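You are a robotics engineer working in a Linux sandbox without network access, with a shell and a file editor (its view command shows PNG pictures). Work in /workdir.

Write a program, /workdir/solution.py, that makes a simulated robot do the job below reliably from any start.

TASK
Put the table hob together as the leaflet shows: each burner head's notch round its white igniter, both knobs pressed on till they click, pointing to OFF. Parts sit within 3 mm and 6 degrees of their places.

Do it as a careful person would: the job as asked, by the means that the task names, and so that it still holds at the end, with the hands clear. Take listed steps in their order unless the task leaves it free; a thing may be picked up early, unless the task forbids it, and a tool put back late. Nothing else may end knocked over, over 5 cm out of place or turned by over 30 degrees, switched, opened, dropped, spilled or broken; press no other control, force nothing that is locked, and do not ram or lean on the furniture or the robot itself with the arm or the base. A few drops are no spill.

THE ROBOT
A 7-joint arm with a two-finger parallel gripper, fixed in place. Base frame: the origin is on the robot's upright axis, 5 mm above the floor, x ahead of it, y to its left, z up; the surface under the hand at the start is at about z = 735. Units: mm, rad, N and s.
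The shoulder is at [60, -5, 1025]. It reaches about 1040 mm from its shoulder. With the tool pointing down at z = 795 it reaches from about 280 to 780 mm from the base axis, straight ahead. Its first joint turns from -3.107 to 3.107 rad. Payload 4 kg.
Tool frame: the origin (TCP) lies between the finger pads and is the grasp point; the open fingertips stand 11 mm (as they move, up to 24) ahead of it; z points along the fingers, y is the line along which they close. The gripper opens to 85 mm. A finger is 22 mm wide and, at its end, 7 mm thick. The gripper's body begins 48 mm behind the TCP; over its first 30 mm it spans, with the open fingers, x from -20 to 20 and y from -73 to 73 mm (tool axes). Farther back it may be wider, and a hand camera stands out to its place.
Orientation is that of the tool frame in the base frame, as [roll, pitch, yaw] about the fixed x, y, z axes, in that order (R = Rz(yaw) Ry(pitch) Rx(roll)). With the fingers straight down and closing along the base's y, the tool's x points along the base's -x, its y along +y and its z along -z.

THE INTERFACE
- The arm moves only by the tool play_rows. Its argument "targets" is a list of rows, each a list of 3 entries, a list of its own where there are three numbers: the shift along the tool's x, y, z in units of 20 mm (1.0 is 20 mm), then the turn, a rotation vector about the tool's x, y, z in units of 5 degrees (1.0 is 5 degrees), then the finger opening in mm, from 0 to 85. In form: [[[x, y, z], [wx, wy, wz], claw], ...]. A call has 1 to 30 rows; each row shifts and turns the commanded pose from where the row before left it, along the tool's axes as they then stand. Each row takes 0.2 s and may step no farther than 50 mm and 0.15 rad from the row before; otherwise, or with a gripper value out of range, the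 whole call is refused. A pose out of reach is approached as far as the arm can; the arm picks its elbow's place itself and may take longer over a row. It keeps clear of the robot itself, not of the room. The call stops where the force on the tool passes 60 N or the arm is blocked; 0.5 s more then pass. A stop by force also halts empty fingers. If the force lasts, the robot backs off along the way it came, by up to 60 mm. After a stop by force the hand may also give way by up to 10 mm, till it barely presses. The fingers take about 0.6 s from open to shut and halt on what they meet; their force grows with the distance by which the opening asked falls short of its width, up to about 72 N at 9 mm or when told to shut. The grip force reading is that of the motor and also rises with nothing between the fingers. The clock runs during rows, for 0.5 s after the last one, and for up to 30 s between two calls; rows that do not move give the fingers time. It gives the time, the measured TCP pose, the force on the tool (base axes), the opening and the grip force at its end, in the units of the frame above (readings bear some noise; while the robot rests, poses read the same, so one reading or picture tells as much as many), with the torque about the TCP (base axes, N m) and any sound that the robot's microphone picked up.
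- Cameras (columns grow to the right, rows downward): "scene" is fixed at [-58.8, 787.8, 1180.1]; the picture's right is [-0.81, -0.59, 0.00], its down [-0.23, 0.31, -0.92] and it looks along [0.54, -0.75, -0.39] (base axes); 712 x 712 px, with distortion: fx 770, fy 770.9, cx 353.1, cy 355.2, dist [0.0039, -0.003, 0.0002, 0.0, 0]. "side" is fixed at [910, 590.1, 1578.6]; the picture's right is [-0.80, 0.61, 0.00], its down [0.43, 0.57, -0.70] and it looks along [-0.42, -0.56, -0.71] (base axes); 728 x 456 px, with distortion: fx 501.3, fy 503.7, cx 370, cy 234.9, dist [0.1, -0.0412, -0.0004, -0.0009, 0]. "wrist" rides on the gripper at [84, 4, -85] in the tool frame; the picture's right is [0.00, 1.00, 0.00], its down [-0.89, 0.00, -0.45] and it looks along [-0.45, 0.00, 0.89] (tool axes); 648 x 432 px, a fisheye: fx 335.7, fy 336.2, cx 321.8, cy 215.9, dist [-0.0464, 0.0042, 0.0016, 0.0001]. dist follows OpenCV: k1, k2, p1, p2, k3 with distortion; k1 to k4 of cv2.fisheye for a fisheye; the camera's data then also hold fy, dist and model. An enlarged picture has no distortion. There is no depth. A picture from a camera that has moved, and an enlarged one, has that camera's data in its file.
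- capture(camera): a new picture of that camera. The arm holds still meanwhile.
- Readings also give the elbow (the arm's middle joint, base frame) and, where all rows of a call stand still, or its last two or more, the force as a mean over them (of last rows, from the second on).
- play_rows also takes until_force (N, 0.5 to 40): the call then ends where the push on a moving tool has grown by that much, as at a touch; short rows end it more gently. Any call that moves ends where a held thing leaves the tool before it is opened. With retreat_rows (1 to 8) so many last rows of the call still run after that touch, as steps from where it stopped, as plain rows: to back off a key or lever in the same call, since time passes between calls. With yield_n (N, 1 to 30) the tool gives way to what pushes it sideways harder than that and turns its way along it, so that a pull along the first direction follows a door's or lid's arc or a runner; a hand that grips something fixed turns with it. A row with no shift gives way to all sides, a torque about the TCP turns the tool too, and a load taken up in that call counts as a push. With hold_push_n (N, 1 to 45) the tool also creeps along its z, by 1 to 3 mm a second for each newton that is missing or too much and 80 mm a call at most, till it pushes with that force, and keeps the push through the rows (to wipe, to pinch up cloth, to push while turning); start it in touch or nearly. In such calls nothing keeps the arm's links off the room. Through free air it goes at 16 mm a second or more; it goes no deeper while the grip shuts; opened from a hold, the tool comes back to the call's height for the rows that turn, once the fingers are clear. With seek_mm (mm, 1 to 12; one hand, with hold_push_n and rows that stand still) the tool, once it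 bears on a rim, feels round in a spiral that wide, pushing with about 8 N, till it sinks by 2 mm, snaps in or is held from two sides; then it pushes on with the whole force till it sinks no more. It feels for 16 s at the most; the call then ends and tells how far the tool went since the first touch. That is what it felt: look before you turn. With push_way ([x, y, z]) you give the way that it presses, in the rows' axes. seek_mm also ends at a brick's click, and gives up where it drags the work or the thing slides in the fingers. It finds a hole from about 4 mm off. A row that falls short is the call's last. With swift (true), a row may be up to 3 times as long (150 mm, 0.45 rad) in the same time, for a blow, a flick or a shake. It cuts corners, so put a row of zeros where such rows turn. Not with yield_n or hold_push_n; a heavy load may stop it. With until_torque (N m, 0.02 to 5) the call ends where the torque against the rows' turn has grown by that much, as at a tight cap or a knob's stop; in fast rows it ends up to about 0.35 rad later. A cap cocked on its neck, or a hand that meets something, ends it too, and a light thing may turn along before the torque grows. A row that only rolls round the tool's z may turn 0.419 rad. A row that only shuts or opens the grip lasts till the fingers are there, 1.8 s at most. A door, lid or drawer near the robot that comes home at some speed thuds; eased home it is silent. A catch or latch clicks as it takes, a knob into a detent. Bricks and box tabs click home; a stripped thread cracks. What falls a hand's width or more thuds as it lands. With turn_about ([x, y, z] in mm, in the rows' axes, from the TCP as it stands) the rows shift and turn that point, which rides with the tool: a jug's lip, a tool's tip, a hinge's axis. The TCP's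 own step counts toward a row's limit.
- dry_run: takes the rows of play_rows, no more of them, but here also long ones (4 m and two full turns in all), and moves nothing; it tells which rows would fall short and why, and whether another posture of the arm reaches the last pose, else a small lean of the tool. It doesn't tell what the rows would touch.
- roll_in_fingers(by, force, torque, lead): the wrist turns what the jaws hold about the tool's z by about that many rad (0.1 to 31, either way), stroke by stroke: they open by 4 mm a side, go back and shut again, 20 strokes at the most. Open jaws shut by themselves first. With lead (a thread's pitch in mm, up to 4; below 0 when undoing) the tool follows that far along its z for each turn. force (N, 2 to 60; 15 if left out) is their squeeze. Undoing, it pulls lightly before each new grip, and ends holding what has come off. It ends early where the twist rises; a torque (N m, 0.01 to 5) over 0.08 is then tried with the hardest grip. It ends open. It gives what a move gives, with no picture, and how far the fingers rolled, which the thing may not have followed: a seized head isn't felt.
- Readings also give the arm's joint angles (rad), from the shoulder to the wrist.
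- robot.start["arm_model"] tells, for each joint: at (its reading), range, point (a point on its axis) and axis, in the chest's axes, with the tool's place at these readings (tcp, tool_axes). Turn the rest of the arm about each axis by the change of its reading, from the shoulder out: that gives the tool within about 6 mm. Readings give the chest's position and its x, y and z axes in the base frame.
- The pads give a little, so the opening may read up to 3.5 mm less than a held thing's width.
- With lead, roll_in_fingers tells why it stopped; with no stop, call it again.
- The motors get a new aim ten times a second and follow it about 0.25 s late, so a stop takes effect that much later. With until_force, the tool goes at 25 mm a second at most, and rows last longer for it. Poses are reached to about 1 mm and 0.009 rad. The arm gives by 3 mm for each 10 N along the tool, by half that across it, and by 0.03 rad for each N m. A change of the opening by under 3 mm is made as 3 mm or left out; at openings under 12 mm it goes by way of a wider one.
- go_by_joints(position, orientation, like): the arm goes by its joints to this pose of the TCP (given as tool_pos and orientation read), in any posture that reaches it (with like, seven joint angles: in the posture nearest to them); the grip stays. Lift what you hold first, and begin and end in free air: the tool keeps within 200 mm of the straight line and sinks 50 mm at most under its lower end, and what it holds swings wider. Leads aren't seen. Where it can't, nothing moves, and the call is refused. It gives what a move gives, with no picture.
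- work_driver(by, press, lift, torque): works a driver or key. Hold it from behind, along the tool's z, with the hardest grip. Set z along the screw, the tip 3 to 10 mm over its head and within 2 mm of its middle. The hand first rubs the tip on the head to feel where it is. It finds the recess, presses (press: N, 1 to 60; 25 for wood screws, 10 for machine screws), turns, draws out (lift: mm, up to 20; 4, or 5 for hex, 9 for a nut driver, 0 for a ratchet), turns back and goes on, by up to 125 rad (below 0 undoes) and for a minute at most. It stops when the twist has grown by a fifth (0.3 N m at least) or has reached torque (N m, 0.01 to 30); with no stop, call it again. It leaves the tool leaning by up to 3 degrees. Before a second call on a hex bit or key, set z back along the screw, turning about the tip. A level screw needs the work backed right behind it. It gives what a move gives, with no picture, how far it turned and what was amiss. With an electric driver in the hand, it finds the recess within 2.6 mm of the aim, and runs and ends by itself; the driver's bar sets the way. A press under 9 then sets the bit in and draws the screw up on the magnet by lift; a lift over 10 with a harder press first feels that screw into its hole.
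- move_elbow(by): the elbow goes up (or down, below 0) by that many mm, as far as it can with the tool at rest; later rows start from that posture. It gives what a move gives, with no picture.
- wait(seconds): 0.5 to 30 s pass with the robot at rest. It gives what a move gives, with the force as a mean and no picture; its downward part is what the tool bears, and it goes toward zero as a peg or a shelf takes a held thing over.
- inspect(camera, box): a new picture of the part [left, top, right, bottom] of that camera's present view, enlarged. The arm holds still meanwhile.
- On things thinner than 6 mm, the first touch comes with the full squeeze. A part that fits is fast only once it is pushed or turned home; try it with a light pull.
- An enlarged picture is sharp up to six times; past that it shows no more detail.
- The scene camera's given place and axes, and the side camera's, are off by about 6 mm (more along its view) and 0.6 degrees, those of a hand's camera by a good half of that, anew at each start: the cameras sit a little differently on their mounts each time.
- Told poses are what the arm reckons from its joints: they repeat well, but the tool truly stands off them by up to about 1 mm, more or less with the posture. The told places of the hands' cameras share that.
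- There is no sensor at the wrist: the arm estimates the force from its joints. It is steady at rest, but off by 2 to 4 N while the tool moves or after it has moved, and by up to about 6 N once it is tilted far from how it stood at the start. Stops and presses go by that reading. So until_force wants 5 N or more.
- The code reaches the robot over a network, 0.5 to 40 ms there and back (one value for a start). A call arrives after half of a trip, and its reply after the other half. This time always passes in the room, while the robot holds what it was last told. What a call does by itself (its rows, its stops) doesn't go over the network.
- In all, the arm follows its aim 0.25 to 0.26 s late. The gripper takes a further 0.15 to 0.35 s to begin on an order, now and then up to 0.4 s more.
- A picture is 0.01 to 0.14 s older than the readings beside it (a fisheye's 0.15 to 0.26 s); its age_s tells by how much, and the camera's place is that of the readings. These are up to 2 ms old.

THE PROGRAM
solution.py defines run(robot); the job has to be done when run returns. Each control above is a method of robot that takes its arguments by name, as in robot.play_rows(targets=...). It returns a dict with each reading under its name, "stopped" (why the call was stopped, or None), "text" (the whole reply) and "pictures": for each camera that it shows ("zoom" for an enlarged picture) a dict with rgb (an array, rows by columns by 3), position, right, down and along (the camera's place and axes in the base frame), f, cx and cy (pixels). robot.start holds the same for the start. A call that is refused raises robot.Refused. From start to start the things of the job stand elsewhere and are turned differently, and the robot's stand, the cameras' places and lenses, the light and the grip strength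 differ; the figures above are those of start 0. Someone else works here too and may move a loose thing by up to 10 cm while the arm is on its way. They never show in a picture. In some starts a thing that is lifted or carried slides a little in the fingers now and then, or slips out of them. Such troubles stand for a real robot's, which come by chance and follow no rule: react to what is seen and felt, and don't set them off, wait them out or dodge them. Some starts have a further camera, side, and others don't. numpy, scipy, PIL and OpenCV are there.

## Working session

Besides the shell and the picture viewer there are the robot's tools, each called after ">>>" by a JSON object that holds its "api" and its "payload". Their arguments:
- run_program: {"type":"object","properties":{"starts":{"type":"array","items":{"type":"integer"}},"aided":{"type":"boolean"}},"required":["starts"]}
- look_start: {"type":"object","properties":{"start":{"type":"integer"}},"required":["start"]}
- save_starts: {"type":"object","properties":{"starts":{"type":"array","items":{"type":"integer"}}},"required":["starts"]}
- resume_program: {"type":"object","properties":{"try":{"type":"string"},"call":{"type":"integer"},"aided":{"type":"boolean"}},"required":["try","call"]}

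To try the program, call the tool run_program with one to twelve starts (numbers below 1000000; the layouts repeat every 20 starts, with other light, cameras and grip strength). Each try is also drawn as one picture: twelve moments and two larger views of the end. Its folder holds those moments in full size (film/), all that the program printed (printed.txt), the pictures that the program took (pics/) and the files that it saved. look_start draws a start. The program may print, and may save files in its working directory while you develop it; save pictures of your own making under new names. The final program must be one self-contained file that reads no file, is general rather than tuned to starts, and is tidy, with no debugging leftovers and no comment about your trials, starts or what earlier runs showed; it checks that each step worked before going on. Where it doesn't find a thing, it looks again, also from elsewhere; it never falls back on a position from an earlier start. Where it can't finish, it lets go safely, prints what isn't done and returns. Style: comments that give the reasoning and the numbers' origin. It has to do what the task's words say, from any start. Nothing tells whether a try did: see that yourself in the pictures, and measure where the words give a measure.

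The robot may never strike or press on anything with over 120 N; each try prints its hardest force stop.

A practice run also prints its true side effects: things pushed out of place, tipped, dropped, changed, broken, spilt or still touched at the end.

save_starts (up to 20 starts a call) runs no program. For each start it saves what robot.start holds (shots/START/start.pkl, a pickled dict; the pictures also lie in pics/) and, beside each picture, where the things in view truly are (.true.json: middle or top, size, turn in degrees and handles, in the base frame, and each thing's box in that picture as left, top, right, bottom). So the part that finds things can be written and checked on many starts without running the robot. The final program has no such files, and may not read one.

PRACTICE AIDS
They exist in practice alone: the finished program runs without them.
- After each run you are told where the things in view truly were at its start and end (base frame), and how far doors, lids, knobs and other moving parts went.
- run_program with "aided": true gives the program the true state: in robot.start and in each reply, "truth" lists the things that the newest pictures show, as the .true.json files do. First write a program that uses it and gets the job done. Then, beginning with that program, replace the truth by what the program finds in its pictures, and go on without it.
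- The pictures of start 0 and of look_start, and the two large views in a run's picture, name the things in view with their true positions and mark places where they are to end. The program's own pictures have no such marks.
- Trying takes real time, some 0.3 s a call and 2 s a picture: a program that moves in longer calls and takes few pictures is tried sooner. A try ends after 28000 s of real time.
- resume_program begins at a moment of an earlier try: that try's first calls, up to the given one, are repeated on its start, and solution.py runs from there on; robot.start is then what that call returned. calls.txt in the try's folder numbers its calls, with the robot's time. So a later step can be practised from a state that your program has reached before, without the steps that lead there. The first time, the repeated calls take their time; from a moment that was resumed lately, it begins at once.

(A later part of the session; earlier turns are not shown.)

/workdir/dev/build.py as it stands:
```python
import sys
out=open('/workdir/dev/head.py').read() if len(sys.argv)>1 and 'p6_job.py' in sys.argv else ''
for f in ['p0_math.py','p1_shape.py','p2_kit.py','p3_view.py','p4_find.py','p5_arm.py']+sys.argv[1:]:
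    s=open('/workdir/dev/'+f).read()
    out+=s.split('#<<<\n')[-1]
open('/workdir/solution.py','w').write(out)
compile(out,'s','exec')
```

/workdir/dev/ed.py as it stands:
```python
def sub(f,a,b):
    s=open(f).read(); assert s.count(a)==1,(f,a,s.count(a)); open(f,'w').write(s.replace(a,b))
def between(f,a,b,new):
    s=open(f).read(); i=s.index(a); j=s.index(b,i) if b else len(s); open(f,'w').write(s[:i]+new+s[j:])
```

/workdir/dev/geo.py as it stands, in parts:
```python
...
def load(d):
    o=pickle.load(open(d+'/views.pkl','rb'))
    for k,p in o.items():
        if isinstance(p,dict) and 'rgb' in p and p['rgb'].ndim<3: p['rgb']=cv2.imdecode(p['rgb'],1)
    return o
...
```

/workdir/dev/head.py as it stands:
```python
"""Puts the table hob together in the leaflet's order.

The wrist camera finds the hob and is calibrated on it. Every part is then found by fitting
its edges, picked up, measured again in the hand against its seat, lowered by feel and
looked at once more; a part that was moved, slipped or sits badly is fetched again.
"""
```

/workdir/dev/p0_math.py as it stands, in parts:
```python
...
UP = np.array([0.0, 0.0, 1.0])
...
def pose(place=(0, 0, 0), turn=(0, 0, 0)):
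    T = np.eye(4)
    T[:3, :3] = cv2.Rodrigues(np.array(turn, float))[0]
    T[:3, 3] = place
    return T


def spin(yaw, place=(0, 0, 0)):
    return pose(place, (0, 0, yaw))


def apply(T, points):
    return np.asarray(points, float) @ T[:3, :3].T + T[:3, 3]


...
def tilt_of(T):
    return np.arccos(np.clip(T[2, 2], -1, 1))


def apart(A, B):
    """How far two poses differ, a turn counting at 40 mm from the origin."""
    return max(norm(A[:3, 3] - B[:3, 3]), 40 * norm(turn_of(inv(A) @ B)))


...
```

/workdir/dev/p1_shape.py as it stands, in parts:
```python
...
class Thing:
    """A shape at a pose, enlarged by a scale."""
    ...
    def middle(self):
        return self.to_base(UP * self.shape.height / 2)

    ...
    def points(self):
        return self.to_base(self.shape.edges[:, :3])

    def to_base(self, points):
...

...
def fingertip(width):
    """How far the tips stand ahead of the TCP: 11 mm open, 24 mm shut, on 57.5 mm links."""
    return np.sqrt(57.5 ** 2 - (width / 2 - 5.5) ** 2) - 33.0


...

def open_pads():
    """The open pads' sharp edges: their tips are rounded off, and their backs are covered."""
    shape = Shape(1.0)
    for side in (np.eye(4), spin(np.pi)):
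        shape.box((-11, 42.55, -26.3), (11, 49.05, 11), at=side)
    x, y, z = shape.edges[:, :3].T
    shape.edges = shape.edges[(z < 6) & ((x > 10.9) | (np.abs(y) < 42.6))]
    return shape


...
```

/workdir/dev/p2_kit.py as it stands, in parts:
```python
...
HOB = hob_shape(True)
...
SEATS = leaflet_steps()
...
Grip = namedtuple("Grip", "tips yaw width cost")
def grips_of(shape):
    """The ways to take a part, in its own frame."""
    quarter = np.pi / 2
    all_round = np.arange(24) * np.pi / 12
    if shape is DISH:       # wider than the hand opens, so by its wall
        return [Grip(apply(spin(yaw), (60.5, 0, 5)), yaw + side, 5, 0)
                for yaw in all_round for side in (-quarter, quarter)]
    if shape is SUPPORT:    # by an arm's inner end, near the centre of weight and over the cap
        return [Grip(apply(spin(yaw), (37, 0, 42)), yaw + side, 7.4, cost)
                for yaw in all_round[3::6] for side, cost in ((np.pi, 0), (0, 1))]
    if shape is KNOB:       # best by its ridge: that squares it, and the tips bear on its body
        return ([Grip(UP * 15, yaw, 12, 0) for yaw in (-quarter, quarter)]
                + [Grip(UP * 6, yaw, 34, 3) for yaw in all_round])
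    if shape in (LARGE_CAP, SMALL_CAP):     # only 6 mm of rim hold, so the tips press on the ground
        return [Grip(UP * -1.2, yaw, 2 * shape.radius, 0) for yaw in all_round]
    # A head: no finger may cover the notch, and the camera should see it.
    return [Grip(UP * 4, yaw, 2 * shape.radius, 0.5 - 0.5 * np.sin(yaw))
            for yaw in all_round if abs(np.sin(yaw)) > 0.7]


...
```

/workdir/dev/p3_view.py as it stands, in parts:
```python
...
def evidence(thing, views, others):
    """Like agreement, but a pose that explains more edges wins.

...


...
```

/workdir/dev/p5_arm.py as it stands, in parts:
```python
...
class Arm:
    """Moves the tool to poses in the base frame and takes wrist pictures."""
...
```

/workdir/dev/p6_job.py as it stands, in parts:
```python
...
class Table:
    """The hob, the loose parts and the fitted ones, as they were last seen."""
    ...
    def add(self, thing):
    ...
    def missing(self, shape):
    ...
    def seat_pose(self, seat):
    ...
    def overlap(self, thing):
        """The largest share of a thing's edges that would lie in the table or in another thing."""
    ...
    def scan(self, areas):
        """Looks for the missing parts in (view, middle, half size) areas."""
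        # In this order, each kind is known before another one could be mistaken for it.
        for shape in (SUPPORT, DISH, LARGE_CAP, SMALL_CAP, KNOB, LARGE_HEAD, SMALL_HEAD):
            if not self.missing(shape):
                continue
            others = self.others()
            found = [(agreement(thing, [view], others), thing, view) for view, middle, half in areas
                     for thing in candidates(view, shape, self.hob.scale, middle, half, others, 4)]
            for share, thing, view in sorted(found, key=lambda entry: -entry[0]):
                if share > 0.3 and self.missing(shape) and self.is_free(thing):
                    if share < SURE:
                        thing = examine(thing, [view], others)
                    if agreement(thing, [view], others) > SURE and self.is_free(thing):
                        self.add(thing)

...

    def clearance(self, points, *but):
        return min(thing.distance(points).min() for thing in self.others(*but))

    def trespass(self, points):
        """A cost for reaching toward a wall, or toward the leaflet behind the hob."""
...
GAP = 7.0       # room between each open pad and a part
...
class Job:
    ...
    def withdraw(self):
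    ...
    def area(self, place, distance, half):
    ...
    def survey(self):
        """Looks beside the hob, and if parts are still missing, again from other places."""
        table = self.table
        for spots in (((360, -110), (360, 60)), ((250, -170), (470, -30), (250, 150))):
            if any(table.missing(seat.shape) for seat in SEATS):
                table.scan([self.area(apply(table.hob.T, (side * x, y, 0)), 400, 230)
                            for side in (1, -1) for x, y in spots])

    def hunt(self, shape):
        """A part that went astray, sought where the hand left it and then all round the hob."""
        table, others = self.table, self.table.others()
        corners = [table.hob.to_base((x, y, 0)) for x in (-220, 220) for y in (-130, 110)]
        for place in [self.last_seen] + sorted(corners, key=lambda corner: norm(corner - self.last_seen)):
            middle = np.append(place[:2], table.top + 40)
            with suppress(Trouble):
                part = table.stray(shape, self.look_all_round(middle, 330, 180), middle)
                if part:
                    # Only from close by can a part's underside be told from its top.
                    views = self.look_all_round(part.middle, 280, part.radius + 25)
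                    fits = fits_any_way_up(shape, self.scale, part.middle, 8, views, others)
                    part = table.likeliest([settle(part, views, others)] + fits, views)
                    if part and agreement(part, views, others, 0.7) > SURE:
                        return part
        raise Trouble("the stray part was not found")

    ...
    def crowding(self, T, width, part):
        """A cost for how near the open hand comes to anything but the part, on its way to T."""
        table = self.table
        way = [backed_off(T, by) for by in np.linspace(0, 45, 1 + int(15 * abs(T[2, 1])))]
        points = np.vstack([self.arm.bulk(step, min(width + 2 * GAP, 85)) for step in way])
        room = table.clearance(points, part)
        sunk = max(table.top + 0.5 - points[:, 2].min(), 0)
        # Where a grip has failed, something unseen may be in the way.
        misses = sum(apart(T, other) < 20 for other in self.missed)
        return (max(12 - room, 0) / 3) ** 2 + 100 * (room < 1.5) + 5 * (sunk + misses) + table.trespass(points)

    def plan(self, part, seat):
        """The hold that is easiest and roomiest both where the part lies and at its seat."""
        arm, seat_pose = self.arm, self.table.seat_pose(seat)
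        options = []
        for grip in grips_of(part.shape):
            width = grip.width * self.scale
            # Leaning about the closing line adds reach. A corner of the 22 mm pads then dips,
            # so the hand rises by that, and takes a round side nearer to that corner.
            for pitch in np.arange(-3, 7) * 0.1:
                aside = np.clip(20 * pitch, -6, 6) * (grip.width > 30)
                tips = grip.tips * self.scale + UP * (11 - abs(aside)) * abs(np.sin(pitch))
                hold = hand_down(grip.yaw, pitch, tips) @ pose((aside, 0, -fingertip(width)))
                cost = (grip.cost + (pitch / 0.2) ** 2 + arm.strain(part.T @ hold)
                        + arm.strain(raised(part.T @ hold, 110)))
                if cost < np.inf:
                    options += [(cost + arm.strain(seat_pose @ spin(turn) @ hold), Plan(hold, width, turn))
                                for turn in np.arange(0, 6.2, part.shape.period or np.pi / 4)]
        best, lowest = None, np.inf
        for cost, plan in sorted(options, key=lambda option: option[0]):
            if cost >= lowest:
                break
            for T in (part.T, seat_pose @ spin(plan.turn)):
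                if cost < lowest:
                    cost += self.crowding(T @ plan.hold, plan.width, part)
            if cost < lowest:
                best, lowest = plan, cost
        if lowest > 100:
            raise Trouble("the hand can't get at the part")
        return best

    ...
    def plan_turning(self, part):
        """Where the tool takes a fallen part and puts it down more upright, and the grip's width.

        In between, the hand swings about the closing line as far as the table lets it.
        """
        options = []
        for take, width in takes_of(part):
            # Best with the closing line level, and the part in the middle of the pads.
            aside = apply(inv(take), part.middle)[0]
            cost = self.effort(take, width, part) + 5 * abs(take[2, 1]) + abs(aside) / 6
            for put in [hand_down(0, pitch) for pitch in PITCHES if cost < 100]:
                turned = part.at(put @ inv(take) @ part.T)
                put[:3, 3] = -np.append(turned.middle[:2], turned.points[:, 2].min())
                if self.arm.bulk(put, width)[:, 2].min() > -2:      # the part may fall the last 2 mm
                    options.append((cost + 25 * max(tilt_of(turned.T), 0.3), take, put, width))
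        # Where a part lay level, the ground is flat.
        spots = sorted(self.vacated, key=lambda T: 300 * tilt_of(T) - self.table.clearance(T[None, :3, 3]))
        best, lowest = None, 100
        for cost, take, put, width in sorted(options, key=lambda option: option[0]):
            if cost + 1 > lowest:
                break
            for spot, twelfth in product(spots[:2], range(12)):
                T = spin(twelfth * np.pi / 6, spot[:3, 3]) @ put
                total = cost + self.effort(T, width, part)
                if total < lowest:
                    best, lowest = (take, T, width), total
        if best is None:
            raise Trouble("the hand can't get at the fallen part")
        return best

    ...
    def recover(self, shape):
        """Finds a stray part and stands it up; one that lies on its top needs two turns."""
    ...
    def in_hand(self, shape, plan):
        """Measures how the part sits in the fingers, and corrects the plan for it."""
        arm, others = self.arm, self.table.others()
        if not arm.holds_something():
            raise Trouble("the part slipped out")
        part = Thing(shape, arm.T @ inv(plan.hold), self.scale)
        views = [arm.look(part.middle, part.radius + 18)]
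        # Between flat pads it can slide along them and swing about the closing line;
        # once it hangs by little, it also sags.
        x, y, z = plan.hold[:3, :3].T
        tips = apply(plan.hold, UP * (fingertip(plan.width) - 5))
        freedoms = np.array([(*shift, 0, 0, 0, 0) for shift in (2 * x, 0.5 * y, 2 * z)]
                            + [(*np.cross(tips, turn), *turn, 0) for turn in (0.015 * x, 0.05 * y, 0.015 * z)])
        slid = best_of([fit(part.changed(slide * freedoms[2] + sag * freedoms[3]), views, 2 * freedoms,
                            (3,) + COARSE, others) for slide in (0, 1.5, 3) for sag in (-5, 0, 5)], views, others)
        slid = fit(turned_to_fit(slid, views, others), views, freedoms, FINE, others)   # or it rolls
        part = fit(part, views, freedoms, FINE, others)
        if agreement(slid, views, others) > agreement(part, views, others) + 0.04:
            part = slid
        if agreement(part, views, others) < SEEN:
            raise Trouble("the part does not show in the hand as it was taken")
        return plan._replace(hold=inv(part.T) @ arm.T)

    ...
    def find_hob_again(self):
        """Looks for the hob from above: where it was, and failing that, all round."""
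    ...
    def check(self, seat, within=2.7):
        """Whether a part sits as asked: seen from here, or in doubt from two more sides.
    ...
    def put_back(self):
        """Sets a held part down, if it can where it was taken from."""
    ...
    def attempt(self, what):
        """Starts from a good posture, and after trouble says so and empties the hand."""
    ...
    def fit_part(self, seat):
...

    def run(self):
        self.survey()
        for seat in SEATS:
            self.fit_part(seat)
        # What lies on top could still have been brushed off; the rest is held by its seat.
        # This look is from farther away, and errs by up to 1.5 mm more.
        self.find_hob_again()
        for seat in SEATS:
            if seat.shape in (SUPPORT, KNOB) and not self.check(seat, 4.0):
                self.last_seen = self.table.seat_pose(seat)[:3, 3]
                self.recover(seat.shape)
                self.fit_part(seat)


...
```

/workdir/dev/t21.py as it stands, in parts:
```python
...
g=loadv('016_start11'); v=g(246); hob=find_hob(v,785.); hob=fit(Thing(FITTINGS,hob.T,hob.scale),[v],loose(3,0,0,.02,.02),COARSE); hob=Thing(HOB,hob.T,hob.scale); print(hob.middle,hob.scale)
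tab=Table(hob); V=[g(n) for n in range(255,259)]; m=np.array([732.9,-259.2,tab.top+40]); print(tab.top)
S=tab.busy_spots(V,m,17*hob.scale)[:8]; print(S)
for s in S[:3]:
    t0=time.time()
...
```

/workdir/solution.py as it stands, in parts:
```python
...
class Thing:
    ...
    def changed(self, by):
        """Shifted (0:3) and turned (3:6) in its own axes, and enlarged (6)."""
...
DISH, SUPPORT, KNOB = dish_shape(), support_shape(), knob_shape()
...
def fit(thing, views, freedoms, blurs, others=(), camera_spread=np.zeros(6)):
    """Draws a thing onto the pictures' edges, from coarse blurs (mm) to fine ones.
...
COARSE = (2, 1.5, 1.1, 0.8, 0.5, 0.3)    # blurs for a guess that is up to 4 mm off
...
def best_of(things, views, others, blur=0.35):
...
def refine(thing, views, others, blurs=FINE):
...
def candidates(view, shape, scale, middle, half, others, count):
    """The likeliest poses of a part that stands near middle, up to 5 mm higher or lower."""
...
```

```bash
cd /workdir/dev; export OMP_NUM_THREADS=1 OPENBLAS_NUM_THREADS=1; cat > e2.py <<'E'
from ed import *
f='p6_job.py'
between(f,'''        others = self.others()
        parts = [part for part in parts if self.overlap(part) < 0.15''','    def clearance(','''        def merit(part):    # the leaflet's drawings and the other things on the table look alike too
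            return evidence(part, views, others) - 15 * self.trespass(part.middle[None])

        others = self.others()
        twins = [other.middle for other in others if parts and other.shape is parts[0].shape]
        parts = [part for part in parts if self.overlap(part) < 0.15 and merit(part) > 0
                 and all(norm(part.middle - twin) > 10 for twin in twins)]
        return max(parts, key=merit, default=None)

''')
sub(f,'product(spots[:2], range(12))','product(spots[:4], range(12))')
between(f,'''        room = table.clearance(points, part)
''','    def plan(self','''        room = table.clearance(points, part)
        sunk = max(table.top + 0.5 - points[:, 2].min(), 0)
        # Nothing else, such as a dish's wall, may come between the pads as they shut.
        blocked = room < 1.5 or table.clearance(apply(T, pads_sweep(width, GAP)), part) == 0
        # Where a grip has failed, something unseen may be in the way.
        misses = sum(apart(T, other) < 20 for other in self.missed)
        return (max(12 - room, 0) / 3) ** 2 + 100 * blocked + 5 * (sunk + misses) + table.trespass(points)

''')
sub('p1_shape.py','''def open_pads():''','''def pads_sweep(width, gap):
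    """Points that the pads pass as each closes a gap on a part, but for the last 1.5 mm."""
    ways = width / 2 + np.arange(1.5, gap, 1.5)
    return np.array(list(product((-11, 0, 11), (*ways, *-ways), fingertip(width) - np.arange(0, 21, 5))))


def open_pads():''')
sub('p2_kit.py','''    # A head: no finger may cover the notch, and the camera should see it.
    return [Grip(UP * 4, yaw, 2 * shape.radius, 0.5 - 0.5 * np.sin(yaw))
            for yaw in all_round if abs(np.sin(yaw)) > 0.7]
''','''    # A head: no finger may cover the notch, and the camera should see it. The high grip holds
    # less well, but clears the wall of a dish in which the head has come to lie.
    return [Grip(UP * z, yaw, 2 * shape.radius, cost + 0.5 - 0.5 * np.sin(yaw))
            for yaw in all_round if abs(np.sin(yaw)) > 0.7 for z, cost in ((4, 0), (10, 12))]
''')
E
python3 e2.py; cat p0_math.py; python3 t21.py | tail -1; grep -h 'see\[pick\].*burner head' -A4 ../runs/015_start*/log.txt | grep -o 'w=[0-9.]* g=[0-9][0-9]\.[0-9]' | head -20;  grep -h '== .*burner head' -A4 ../runs/015_start*/log.txt | grep 'plan'
```

```text
from collections import namedtuple
from contextlib import contextmanager, suppress
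from functools import lru_cache
from itertools import product

import cv2
import numpy as np
from numpy.linalg import inv, norm
from scipy.linalg import block_diag
from scipy.spatial import ConvexHull
from scipy.spatial.transform import Rotation

UP = np.array([0.0, 0.0, 1.0])


class Trouble(Exception):
    """A step did not work; the message says what was seen or felt."""


# ---------------------------------------------------------------------------
# Poses are 4 x 4 matrices; lengths are in mm and angles in rad.
# ---------------------------------------------------------------------------

def pose(place=(0, 0, 0), turn=(0, 0, 0)):
    T = np.eye(4)
    T[:3, :3] = cv2.Rodrigues(np.array(turn, float))[0]
    T[:3, 3] = place
    return T


def spin(yaw, place=(0, 0, 0)):
    return pose(place, (0, 0, yaw))


def apply(T, points):
    return np.asarray(points, float) @ T[:3, :3].T + T[:3, 3]


def raised(T, by):
    return pose(UP * by) @ T


def backed_off(T, by):
    """A tool pose drawn back as steeply as the plane between its pads allows."""
    return pose(by * unit(UP - T[2, 1] * T[:3, 1])) @ T


def turn_of(T):
    return Rotation.from_matrix(T[:3, :3]).as_rotvec()


def yaw_of(T):
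    return np.arctan2(T[1, 0], T[0, 0])


def tilt_of(T):
    return np.arccos(np.clip(T[2, 2], -1, 1))


def apart(A, B):
    """How far two poses differ, a turn counting at 40 mm from the origin."""
    return max(norm(A[:3, 3] - B[:3, 3]), 40 * norm(turn_of(inv(A) @ B)))


def wrap(angle, period=2 * np.pi):
    return (angle + period / 2) % period - period / 2


def unit(v):
    return v / np.maximum(norm(v, axis=-1, keepdims=True), 1e-9)


def dot(a, b):
    return np.sum(a * b, axis=-1)


def hand_down(yaw, pitch=0.0, place=(0, 0, 0)):
    """Fingers down, camera side toward yaw; pitch swings the fingers that way."""
    return spin(yaw, place) @ pose(turn=(np.pi, 0, 0)) @ pose(turn=(0, pitch, 0))
5.412818670272827
w=60.0 g=68.6
w=47.1 g=68.5
w=56.5 g=46.3
w=44.3 g=46.6
w=43.2 g=49.7
w=53.6 g=68.7
w=40.8 g=55.3
  plan w60 pitch 6 roll 0.6 1.0 strain 0.0 0.0 crowd 1.0 0.4
  plan w48 pitch 11 roll -0.4 -0.3 strain 0.1 0.0 crowd 6.7 4.1
  plan w53 pitch 11 roll 1.7 0.4 strain 0.1 0.0 crowd 4.8 0.7
  plan w42 pitch 6 roll -0.5 0.2 strain 0.0 0.0 crowd 4.7 3.2
  plan w42 pitch 6 roll -0.3 0.2 strain 0.0 0.0 crowd 0.3 3.2
  plan w57 pitch 6 roll 1.4 1.1 strain 0.1 0.1 crowd 2.9 0.5
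  plan w45 pitch 6 roll -2.1 0.2 strain 0.2 0.0 crowd 3.6 2.7
  plan w45 pitch 6 roll -1.5 0.7 strain 0.1 0.0 crowd 0.0 2.7
  plan w56 pitch 6 roll -2.1 0.5 strain 0.3 0.0 crowd 0.0 0.6
  plan w44 pitch 6 roll -2.2 -2.1 strain 0.4 0.2 crowd 3.5 2.9
  plan w53 pitch 6 roll 1.7 0.3 strain 0.1 0.0 crowd 4.3 0.7
  plan w42 pitch 6 roll -2.0 -0.8 strain 0.2 0.0 crowd 8.0 3.2
  plan w54 pitch 11 roll 2.4 -2.1 strain 0.7 0.2 crowd 1.0 0.6
  plan w43 pitch 6 roll 2.0 0.8 strain 0.2 0.0 crowd 1.4 3.1Traceback (most recent call last):
  File "/workdir/dev/t21.py", line 11, in <module>
    p=tab.stray(KNOB,V,m); print(p.middle,agreement(p,V),evidence(p,V,[]),[v.shows(p) for v in V])
                                 ^^^^^^^^
AttributeError: 'NoneType' object has no attribute 'middle'
```

```bash
cd /workdir/dev; export OMP_NUM_THREADS=1 OPENBLAS_NUM_THREADS=1; grep -c pads_sweep p6_job.py p1_shape.py; sed -i 's/^tab=Table(hob); /tab=Table(hob); tab.add(Thing(SUPPORT,pose((752,-250,738)),hob.scale)); tab.loose=[]; /; s/for s in S\[:3\]/for s in S[:0]/' t21.py; python3 t21.py | tail -1
```

```text
p6_job.py:1
p1_shape.py:1
[ 758.18 -243.82  753.46] 0.3657487918462885 23.964389863758054 [np.True_, np.True_, np.True_, np.True_]
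```

```bash
cd /workdir/runs; grep -h "can't get at" 01[2-6]*/log.txt | sort | uniq -c; for f in 01[1-6]*/log.txt; do grep -A8 'FOUND.*\(cap\|knob\|head\)' $f | grep 'FOUND\|plan w\|TURN' | sed 's/\[[^]]*\] y/ y/; s/| err.*hobxyz//' | cut -c1-90 | awk -v f=${f%/*} '/FOUND/{l=$0; n=split($0,a,/[][]/); split(a[2],b," "); on=(b[3]>-5); if(on) print f,l; next} on{print "      ",$0}'; done
```

```text
016_start10   FOUND small burner cap  y-0 t0.3  [177.4  -4.8   4.2]
         plan w44 pitch 17 roll 1.4 0.8 strain 0.2 0.0 crowd 8.5 1.1
016_start10   FOUND hob knob  y-64 t0.4  [ -66.2 -107.9   13.4]
         plan w12 pitch 17 roll -0.1 -0.0 strain 0.0 0.0 crowd 2.9 0.0
016_start10   FOUND hob knob  y-63 t0.3  [ 106.8 -108.9   12.6]
         plan w12 pitch 0 roll 0.3 0.1 strain 0.0 0.0 crowd 0.0 0.0
016_start13   FOUND hob knob  y-57 t0.2  [ -91.9 -109.5   13.2]
         plan w12 pitch 6 roll -0.0 0.1 strain 0.0 0.0 crowd 0.0 0.0
016_start17   FOUND large burner head  y-38 t22.8  [-120.7    8.4   25.8]
         plan w54 pitch 6 roll -0.8 -0.4 strain 0.0 0.0 crowd 8.8 0.7
016_start17   FOUND large burner head  y-34 t23.4  [-120.6    6.4   26. ]
         plan w54 pitch 6 roll 2.0 2.3 strain 0.2 0.4 crowd 10.0 0.7
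016_start17   FOUND large burner head  y-35 t22.7  [-121.5    5.7   25.4]
         plan w54 pitch 6 roll 2.0 2.3 strain 0.2 0.4 crowd 8.8 0.7
016_start17   FOUND large burner head  y-37 t23.8  [-120.3    4.8   25.7]
         plan w54 pitch 6 roll 1.9 2.3 strain 0.2 0.4 crowd 11.9 0.7
016_start17   FOUND large burner head  y-35 t21.8  [-122.8    6.    25.4]
         plan w54 pitch 11 roll 1.9 2.1 strain 0.2 0.3 crowd 6.9 0.7
016_start17   FOUND large burner head  y-34 t22.6  [-121.7    5.8   25.3]
         plan w54 pitch 11 roll 1.9 2.1 strain 0.2 0.3 crowd 7.6 0.7
016_start17   FOUND large burner head  y-34 t22.8  [-121.5    5.1   25.5]
         plan w54 pitch 6 roll 2.0 2.3 strain 0.2 0.4 crowd 8.7 0.7
016_start17   FOUND large burner head  y-34 t23.1  [-120.7    4.8   25.7]
         plan w54 pitch 6 roll 2.0 2.3 strain 0.2 0.4 crowd 10.0 0.7
016_start17   FOUND large burner head  y-38 t23.8  [-121.7    3.4   25.4]
         plan w54 pitch 6 roll 1.8 2.3 strain 0.2 0.4 crowd 9.1 0.7
016_start17   FOUND large burner head  y-37 t24.0  [-121.3    2.9   25.4]
016_start6   FOUND large burner cap  y-4 t39.9  [-121.8    0.1   25.5]
         TURN w54 t=1756 pitch -17 -40 tilt 17 strain 0.1 0.0 crowd 1.0 0.0 [-0.   0.7  0.   1.7 
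016_start6   FOUND small burner cap  y176 t29.4  [138.8   3.3  17.8]
         TURN w43 t=2101 pitch -29 -40 tilt 18 strain 0.0 0.5 crowd 9.9 0.2 [-0.6  0.8  0.   1.6 
016_start6   FOUND hob knob  y-105 t0.6  [-104.8 -110.    13.4]
         plan w11 pitch 0 roll -0.5 -0.4 strain 0.0 0.0 crowd 0.0 0.0
016_start6   FOUND hob knob  y-106 t0.7  [  73.4 -108.3   13.7]
         plan w11 pitch 6 roll -0.1 -0.1 strain 0.0 0.0 crowd 0.9 0.0
```

```bash
cd /workdir/dev; export OMP_NUM_THREADS=1 OPENBLAS_NUM_THREADS=1; cat > e3.py <<'E'
from ed import *
f='p6_job.py'
between(f,'''        # Nothing else, such as a dish's wall''','    def plan(self','''        cost = (max(12 - room, 0) / 3) ** 2 + 5 * sunk + table.trespass(points)
        # Nothing else, such as a dish's wall, may come between the pads as they shut.
        # Only if it can't be helped may the tips touch down, up to 3 mm early.
        sweep = apply(T, pads_sweep(width, GAP))
        for rise, penalty in ((0 * UP, 25), (3 * UP, 100)):
            if table.clearance(points + rise, part) < 1.0 or table.clearance(sweep + rise, part) == 0:
                cost += penalty
        # Where a grip has failed, something unseen may be in the way.
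        return cost + 5 * sum(apart(T, other) < 20 for other in self.missed)

''')
E
python3 e3.py; ls ../shots | head -30 | tr '\n' ' '; cat > t23.py <<'E'
import time,types
from geo import *
from p6_job import *
st=pickle.load(open('/workdir/shots/17/start.pkl','rb')); arm=Arm(types.SimpleNamespace(start=st))
sc=.95; hob=Thing(HOB,spin(np.radians(-46),(368.7,328.3,793.9)),sc)
def job(n):
    j=Job.__new__(Job); j.arm=arm; j.table=t=Table(hob); j.scale=sc; j.load=None; j.missed=[]
    j.vacated=[hob.T@pose((x,y,-47)) for x,y in ((-250,-60),(-380,-80),(260,0),(400,-90),(-400,60))]
    t.open_ground=np.vstack([t.open_ground,hob.to_base([(x,y,0) for x in (-480,480) for y in (-170,130)])[:,:2]])
    for s in SEATS[:n]: t.fitted[s]=Thing(s.shape,t.seat_pose(s),sc)
    return j
def at(shape,mid,turn,yaw=0): return Thing(shape,hob.T@pose(np.array(mid)*sc,turn)@spin(yaw)@pose(-UP*shape.height*sc/2),sc)
for n,mid,turn,yaw in [(2,(-120.6,6.4,26),(-.08,-.39,0),.2),(2,(-120.6,6.4,26),(-.08,-.39,0),1.5),(3,(125,0,22),(0,.3,0),0),(4,(0,-70,5.7),(0,0,0),0),(4,(-140,-90,5.2),(0,0,0),0),(5,(140,-90,5.7),(0,0,0),0),(5,(130,0,19),(0,.4,0),0),(5,(0,0,5.7),(0,0,0),0),(4,(-100,0,37),(0,-.25,0),0),(2,(-88,0,21),(0,0,0),.3),(4,(-88,0,33.3),(0,0,0),0),(8,(-40,-111,20),(0,0,0),0),(8,(-88,-46,18),(0.1,0,0),0),(6,(-100,0,36),(0,.1,0),0),(0,(-100,0,12),(0,-.1,0),0)]:
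    j=job(n); p=at(SEATS[n].shape,mid,turn,yaw); j.table.add(p); t0=time.time()
    try:
        r=j.plan(p,SEATS[n]); A=p.T@r.hold
        o=f'w{r.width:.0f} pitch {np.degrees(np.pi-tilt_of(r.hold)):.0f} tips {apply(r.hold,UP*fingertip(r.width)).round(1)} close {(inv(hob.T)@A)[:3,1].round(1)} crowd {j.crowding(A,r.width,p):.0f}'
    except Trouble as e: o=str(e)
    print(SEATS[n].name,mid,o,f'{time.time()-t0:.0f}s')
E
python3 t23.py
```

```text
0 1 10 11 12 13 14 15 16 17 18 19 2 3 4 5 6 7 8 9 large burner head (-120.6, 6.4, 26) w54 pitch 23 tips [-3.9  3.9  8.1] close [0.5 0.8 0.1] crowd 10 2s
large burner head (-120.6, 6.4, 26) w54 pitch 23 tips [1.4 5.3 8.1] close [0.3 0.9 0.1] crowd 3 1s
small burner head (125, 0, 22) w42 pitch 11 tips [ 2.8  2.8 11.7] close [ 0.7 -0.7 -0.2] crowd 11 2s
large burner cap (0, -70, 5.7) w55 pitch 0 tips [ 0.   0.  -1.1] close [1. 0. 0.] crowd 8 7s
large burner cap (-140, -90, 5.2) w55 pitch 0 tips [ 0.   0.  -1.1] close [1.  0.3 0. ] crowd 34 8s
small burner cap (140, -90, 5.7) w44 pitch 0 tips [ 0.   0.  -1.1] close [ 1.  -0.3  0. ] crowd 10 7s
small burner cap (130, 0, 19) w44 pitch 29 tips [5.3 0.  4.1] close [-0. -1.  0.] crowd 4 17s
small burner cap (0, 0, 5.7) w44 pitch 0 tips [ 0.   0.  -1.1] close [0.5 0.9 0. ] crowd 10 7s
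large burner cap (-100, 0, 37) w55 pitch 0 tips [ 0.   0.  -1.1] close [0.7 0.7 0.2] crowd 0 3s
large burner head (-88, 0, 21) w54 pitch 0 tips [0.  0.  3.8] close [1.  0.3 0. ] crowd 1 0s
large burner cap (-88, 0, 33.3) w55 pitch 0 tips [ 0.   0.  -1.1] close [1.  0.3 0. ] crowd 0 3s
left knob (-40, -111, 20) w11 pitch 0 tips [ 0.   0.  14.2] close [1. 0. 0.] crowd 0 0s
left knob (-88, -46, 18) w11 pitch 17 tips [ 0.   0.  17.5] close [1. 0. 0.] crowd 41 2s
left pan support (-100, 0, 36) w7 pitch 11 tips [ 24.9 -24.9  42.1] close [ 0.7  0.7 -0.1] crowd 0 1s
left drip dish (-100, 0, 12) w5 pitch 6 tips [ -0.  -57.5   5.8] close [0. 1. 0.] crowd 0 10s
```

```bash
cd /workdir/dev; cat > e4.py <<'E'
from ed import *
f='p6_job.py'
between(f,'''            if any(table.missing(seat.shape) for seat in SEATS):
''','    def hunt(','''            if any(table.missing(seat.shape) for seat in SEATS):
                areas = []
                for side, (x, y) in product((1, -1), spots):
                    with suppress(Trouble):     # the areas overlap, so one can be spared
                        areas.append(self.area(apply(table.hob.T, (side * x, y, 0)), 400, 230))
                table.scan(areas)

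''')
between(f,'    def run(self):','','''    def review(self):
        """What lies on top could still have been brushed off; the rest is held by its seat."""
        with self.attempt("the hob"):
            self.find_hob_again()
        for seat in SEATS:
            # This look is from farther away than the first, and errs by up to 1.5 mm more.
            if seat.shape in (SUPPORT, KNOB) and not self.check(seat, 4.0):
                self.last_seen = self.table.seat_pose(seat)[:3, 3]
                self.recover(seat.shape)
                self.fit_part(seat)

    def assemble(self):
        self.survey()
        for seat in SEATS:
            self.fit_part(seat)
        self.review()

    def leave(self):
        """Ends with the hand empty and clear of everything."""
        if self.load:
            with suppress(Trouble):
                self.put_back()
        self.withdraw()


def run(robot):
    job = None
    try:
        job = Job(Arm(robot))
        job.assemble()
        print("The hob is put together.")
    except Trouble as trouble:
        left = [seat.name for seat in SEATS if job is None or seat not in job.table.fitted]
        print(f"Stopped, as {trouble}. Not fitted: {', '.join(left) or 'nothing'}.")
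    finally:
        if job:
            job.leave()
''')
open('head.py','w').write('''"""Puts the table hob together in the leaflet's order.

The wrist camera finds the hob and is calibrated on it. Every part is then found by fitting
its edges, picked up, measured again in the hand against its seat, lowered by feel and
looked at once more. A part that was moved, slipped or sits badly is fetched again, and one
that has fallen over is first stood up.
"""
''')
E
python3 e4.py; python3 build.py p6_job.py; cd ..; wc solution.py; awk 'length>110{print FILENAME": "FNR": "length": "$0}' solution.py; python3 -m pyflakes solution.py 2>&1 | head; grep -n -i 'start\b\|trial\|earlier\|debug\|truth' solution.py
```

```text
 1613  9864 77265 solution.py
solution.py: 1049: 112:         found = [refine(thing, views, others, (4, 3) + COARSE) for view in views[::2] for z in range(4, 110, 16)
solution.py: 1421: 111:                             + [(*np.cross(tips, turn), *turn, 0) for turn in (0.015 * x, 0.05 * y, 0.015 * z)])
solution.py: 1423: 114:                             (3,) + COARSE, others) for slide in (0, 1.5, 3) for sag in (-5, 0, 5)], views, others)
python3.13: No module named pyflakes
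790:        self.note(robot.start)
791:        model = robot.start["arm_model"]
793:        self.shoulder = np.append(points[0, :2], points[1, 2]) + robot.start["chest position"]
795:        self.lens = robot.start["pictures"]["wrist"]
845:    def path(self, start, goal, step=40.0):
851:        yaw = heading(goal, self.posture(goal)[6]) - heading(start, self.angles[6])
852:        if abs(wrap(yaw)) < 0.2 and norm(goal[:3, 3] - start[:3, 3]) < 200:
854:        rest = turn_of(inv(start) @ spin(-yaw) @ goal)
855:        shift = goal[:3, 3] - start[:3, 3]
860:            poses.append(spin(yaw * t) @ start @ pose(turn=rest * t))
861:            poses[-1][:3, 3] = start[:3, 3] + shift * t
1120:               for picture in arm.robot.start["pictures"].values()]
```

```bash
cd /workdir/dev; cat > e5.py <<'E'
from ed import *
f='p6_job.py'
sub(f,'''        found = [refine(thing, views, others, (4, 3) + COARSE) for view in views[::2] for z in range(4, 110, 16)
                 for thing in candidates(view, shape, scale, (*middle[:2], self.top + z), 180, others, 3)]
''','''        levels = [(*middle[:2], self.top + z) for z in range(4, 110, 16)]
        found = [refine(thing, views, others, (4, 3) + COARSE) for view, level in product(views[::2], levels)
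                 for thing in candidates(view, shape, scale, level, 180, others, 3)]
''')
between(f,'''        freedoms = np.array([(*shift, 0, 0, 0, 0) for shift in (2 * x''','        slid = fit(turned_to_fit','''        shifts = [(*shift, 0, 0, 0, 0) for shift in (2 * x, 0.5 * y, 2 * z)]
        turns = [(*np.cross(tips, turn), *turn, 0) for turn in (0.015 * x, 0.05 * y, 0.015 * z)]
        freedoms = np.array(shifts + turns)
        guesses = [part.changed(slide * freedoms[2] + sag * freedoms[3])
                   for slide, sag in product((0, 1.5, 3), (-5, 0, 5))]
        fits = [fit(guess, views, 2 * freedoms, (3,) + COARSE, others) for guess in guesses]
        slid = best_of(fits, views, others)
''')
E
python3 e5.py; python3 build.py p6_job.py; python3 - <<'E'
import ast,re,collections
s=open('/workdir/solution.py').read(); t=ast.parse(s); c=collections.Counter(re.findall(r'\w+',s))
for n in ast.walk(t):
    if isinstance(n,(ast.FunctionDef,ast.ClassDef)) and c[n.name]<2: print('unused',n.name)
    if isinstance(n,ast.alias) and c[n.asname or n.name]<2: print('imp',n.name)
    if isinstance(n,ast.FunctionDef):
        st={x.id for x in ast.walk(n) if isinstance(x,ast.Name) and isinstance(x.ctx,ast.Store)}|{a.arg for a in n.args.args}
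        ld={x.id for x in ast.walk(n) if isinstance(x,ast.Name) and isinstance(x.ctx,ast.Load)}
        if st-ld-{'_','self'}: print(n.name,st-ld-{'_','self'})
E
python3 build.py p6_job.py log.py
```

```text
(no output)
```

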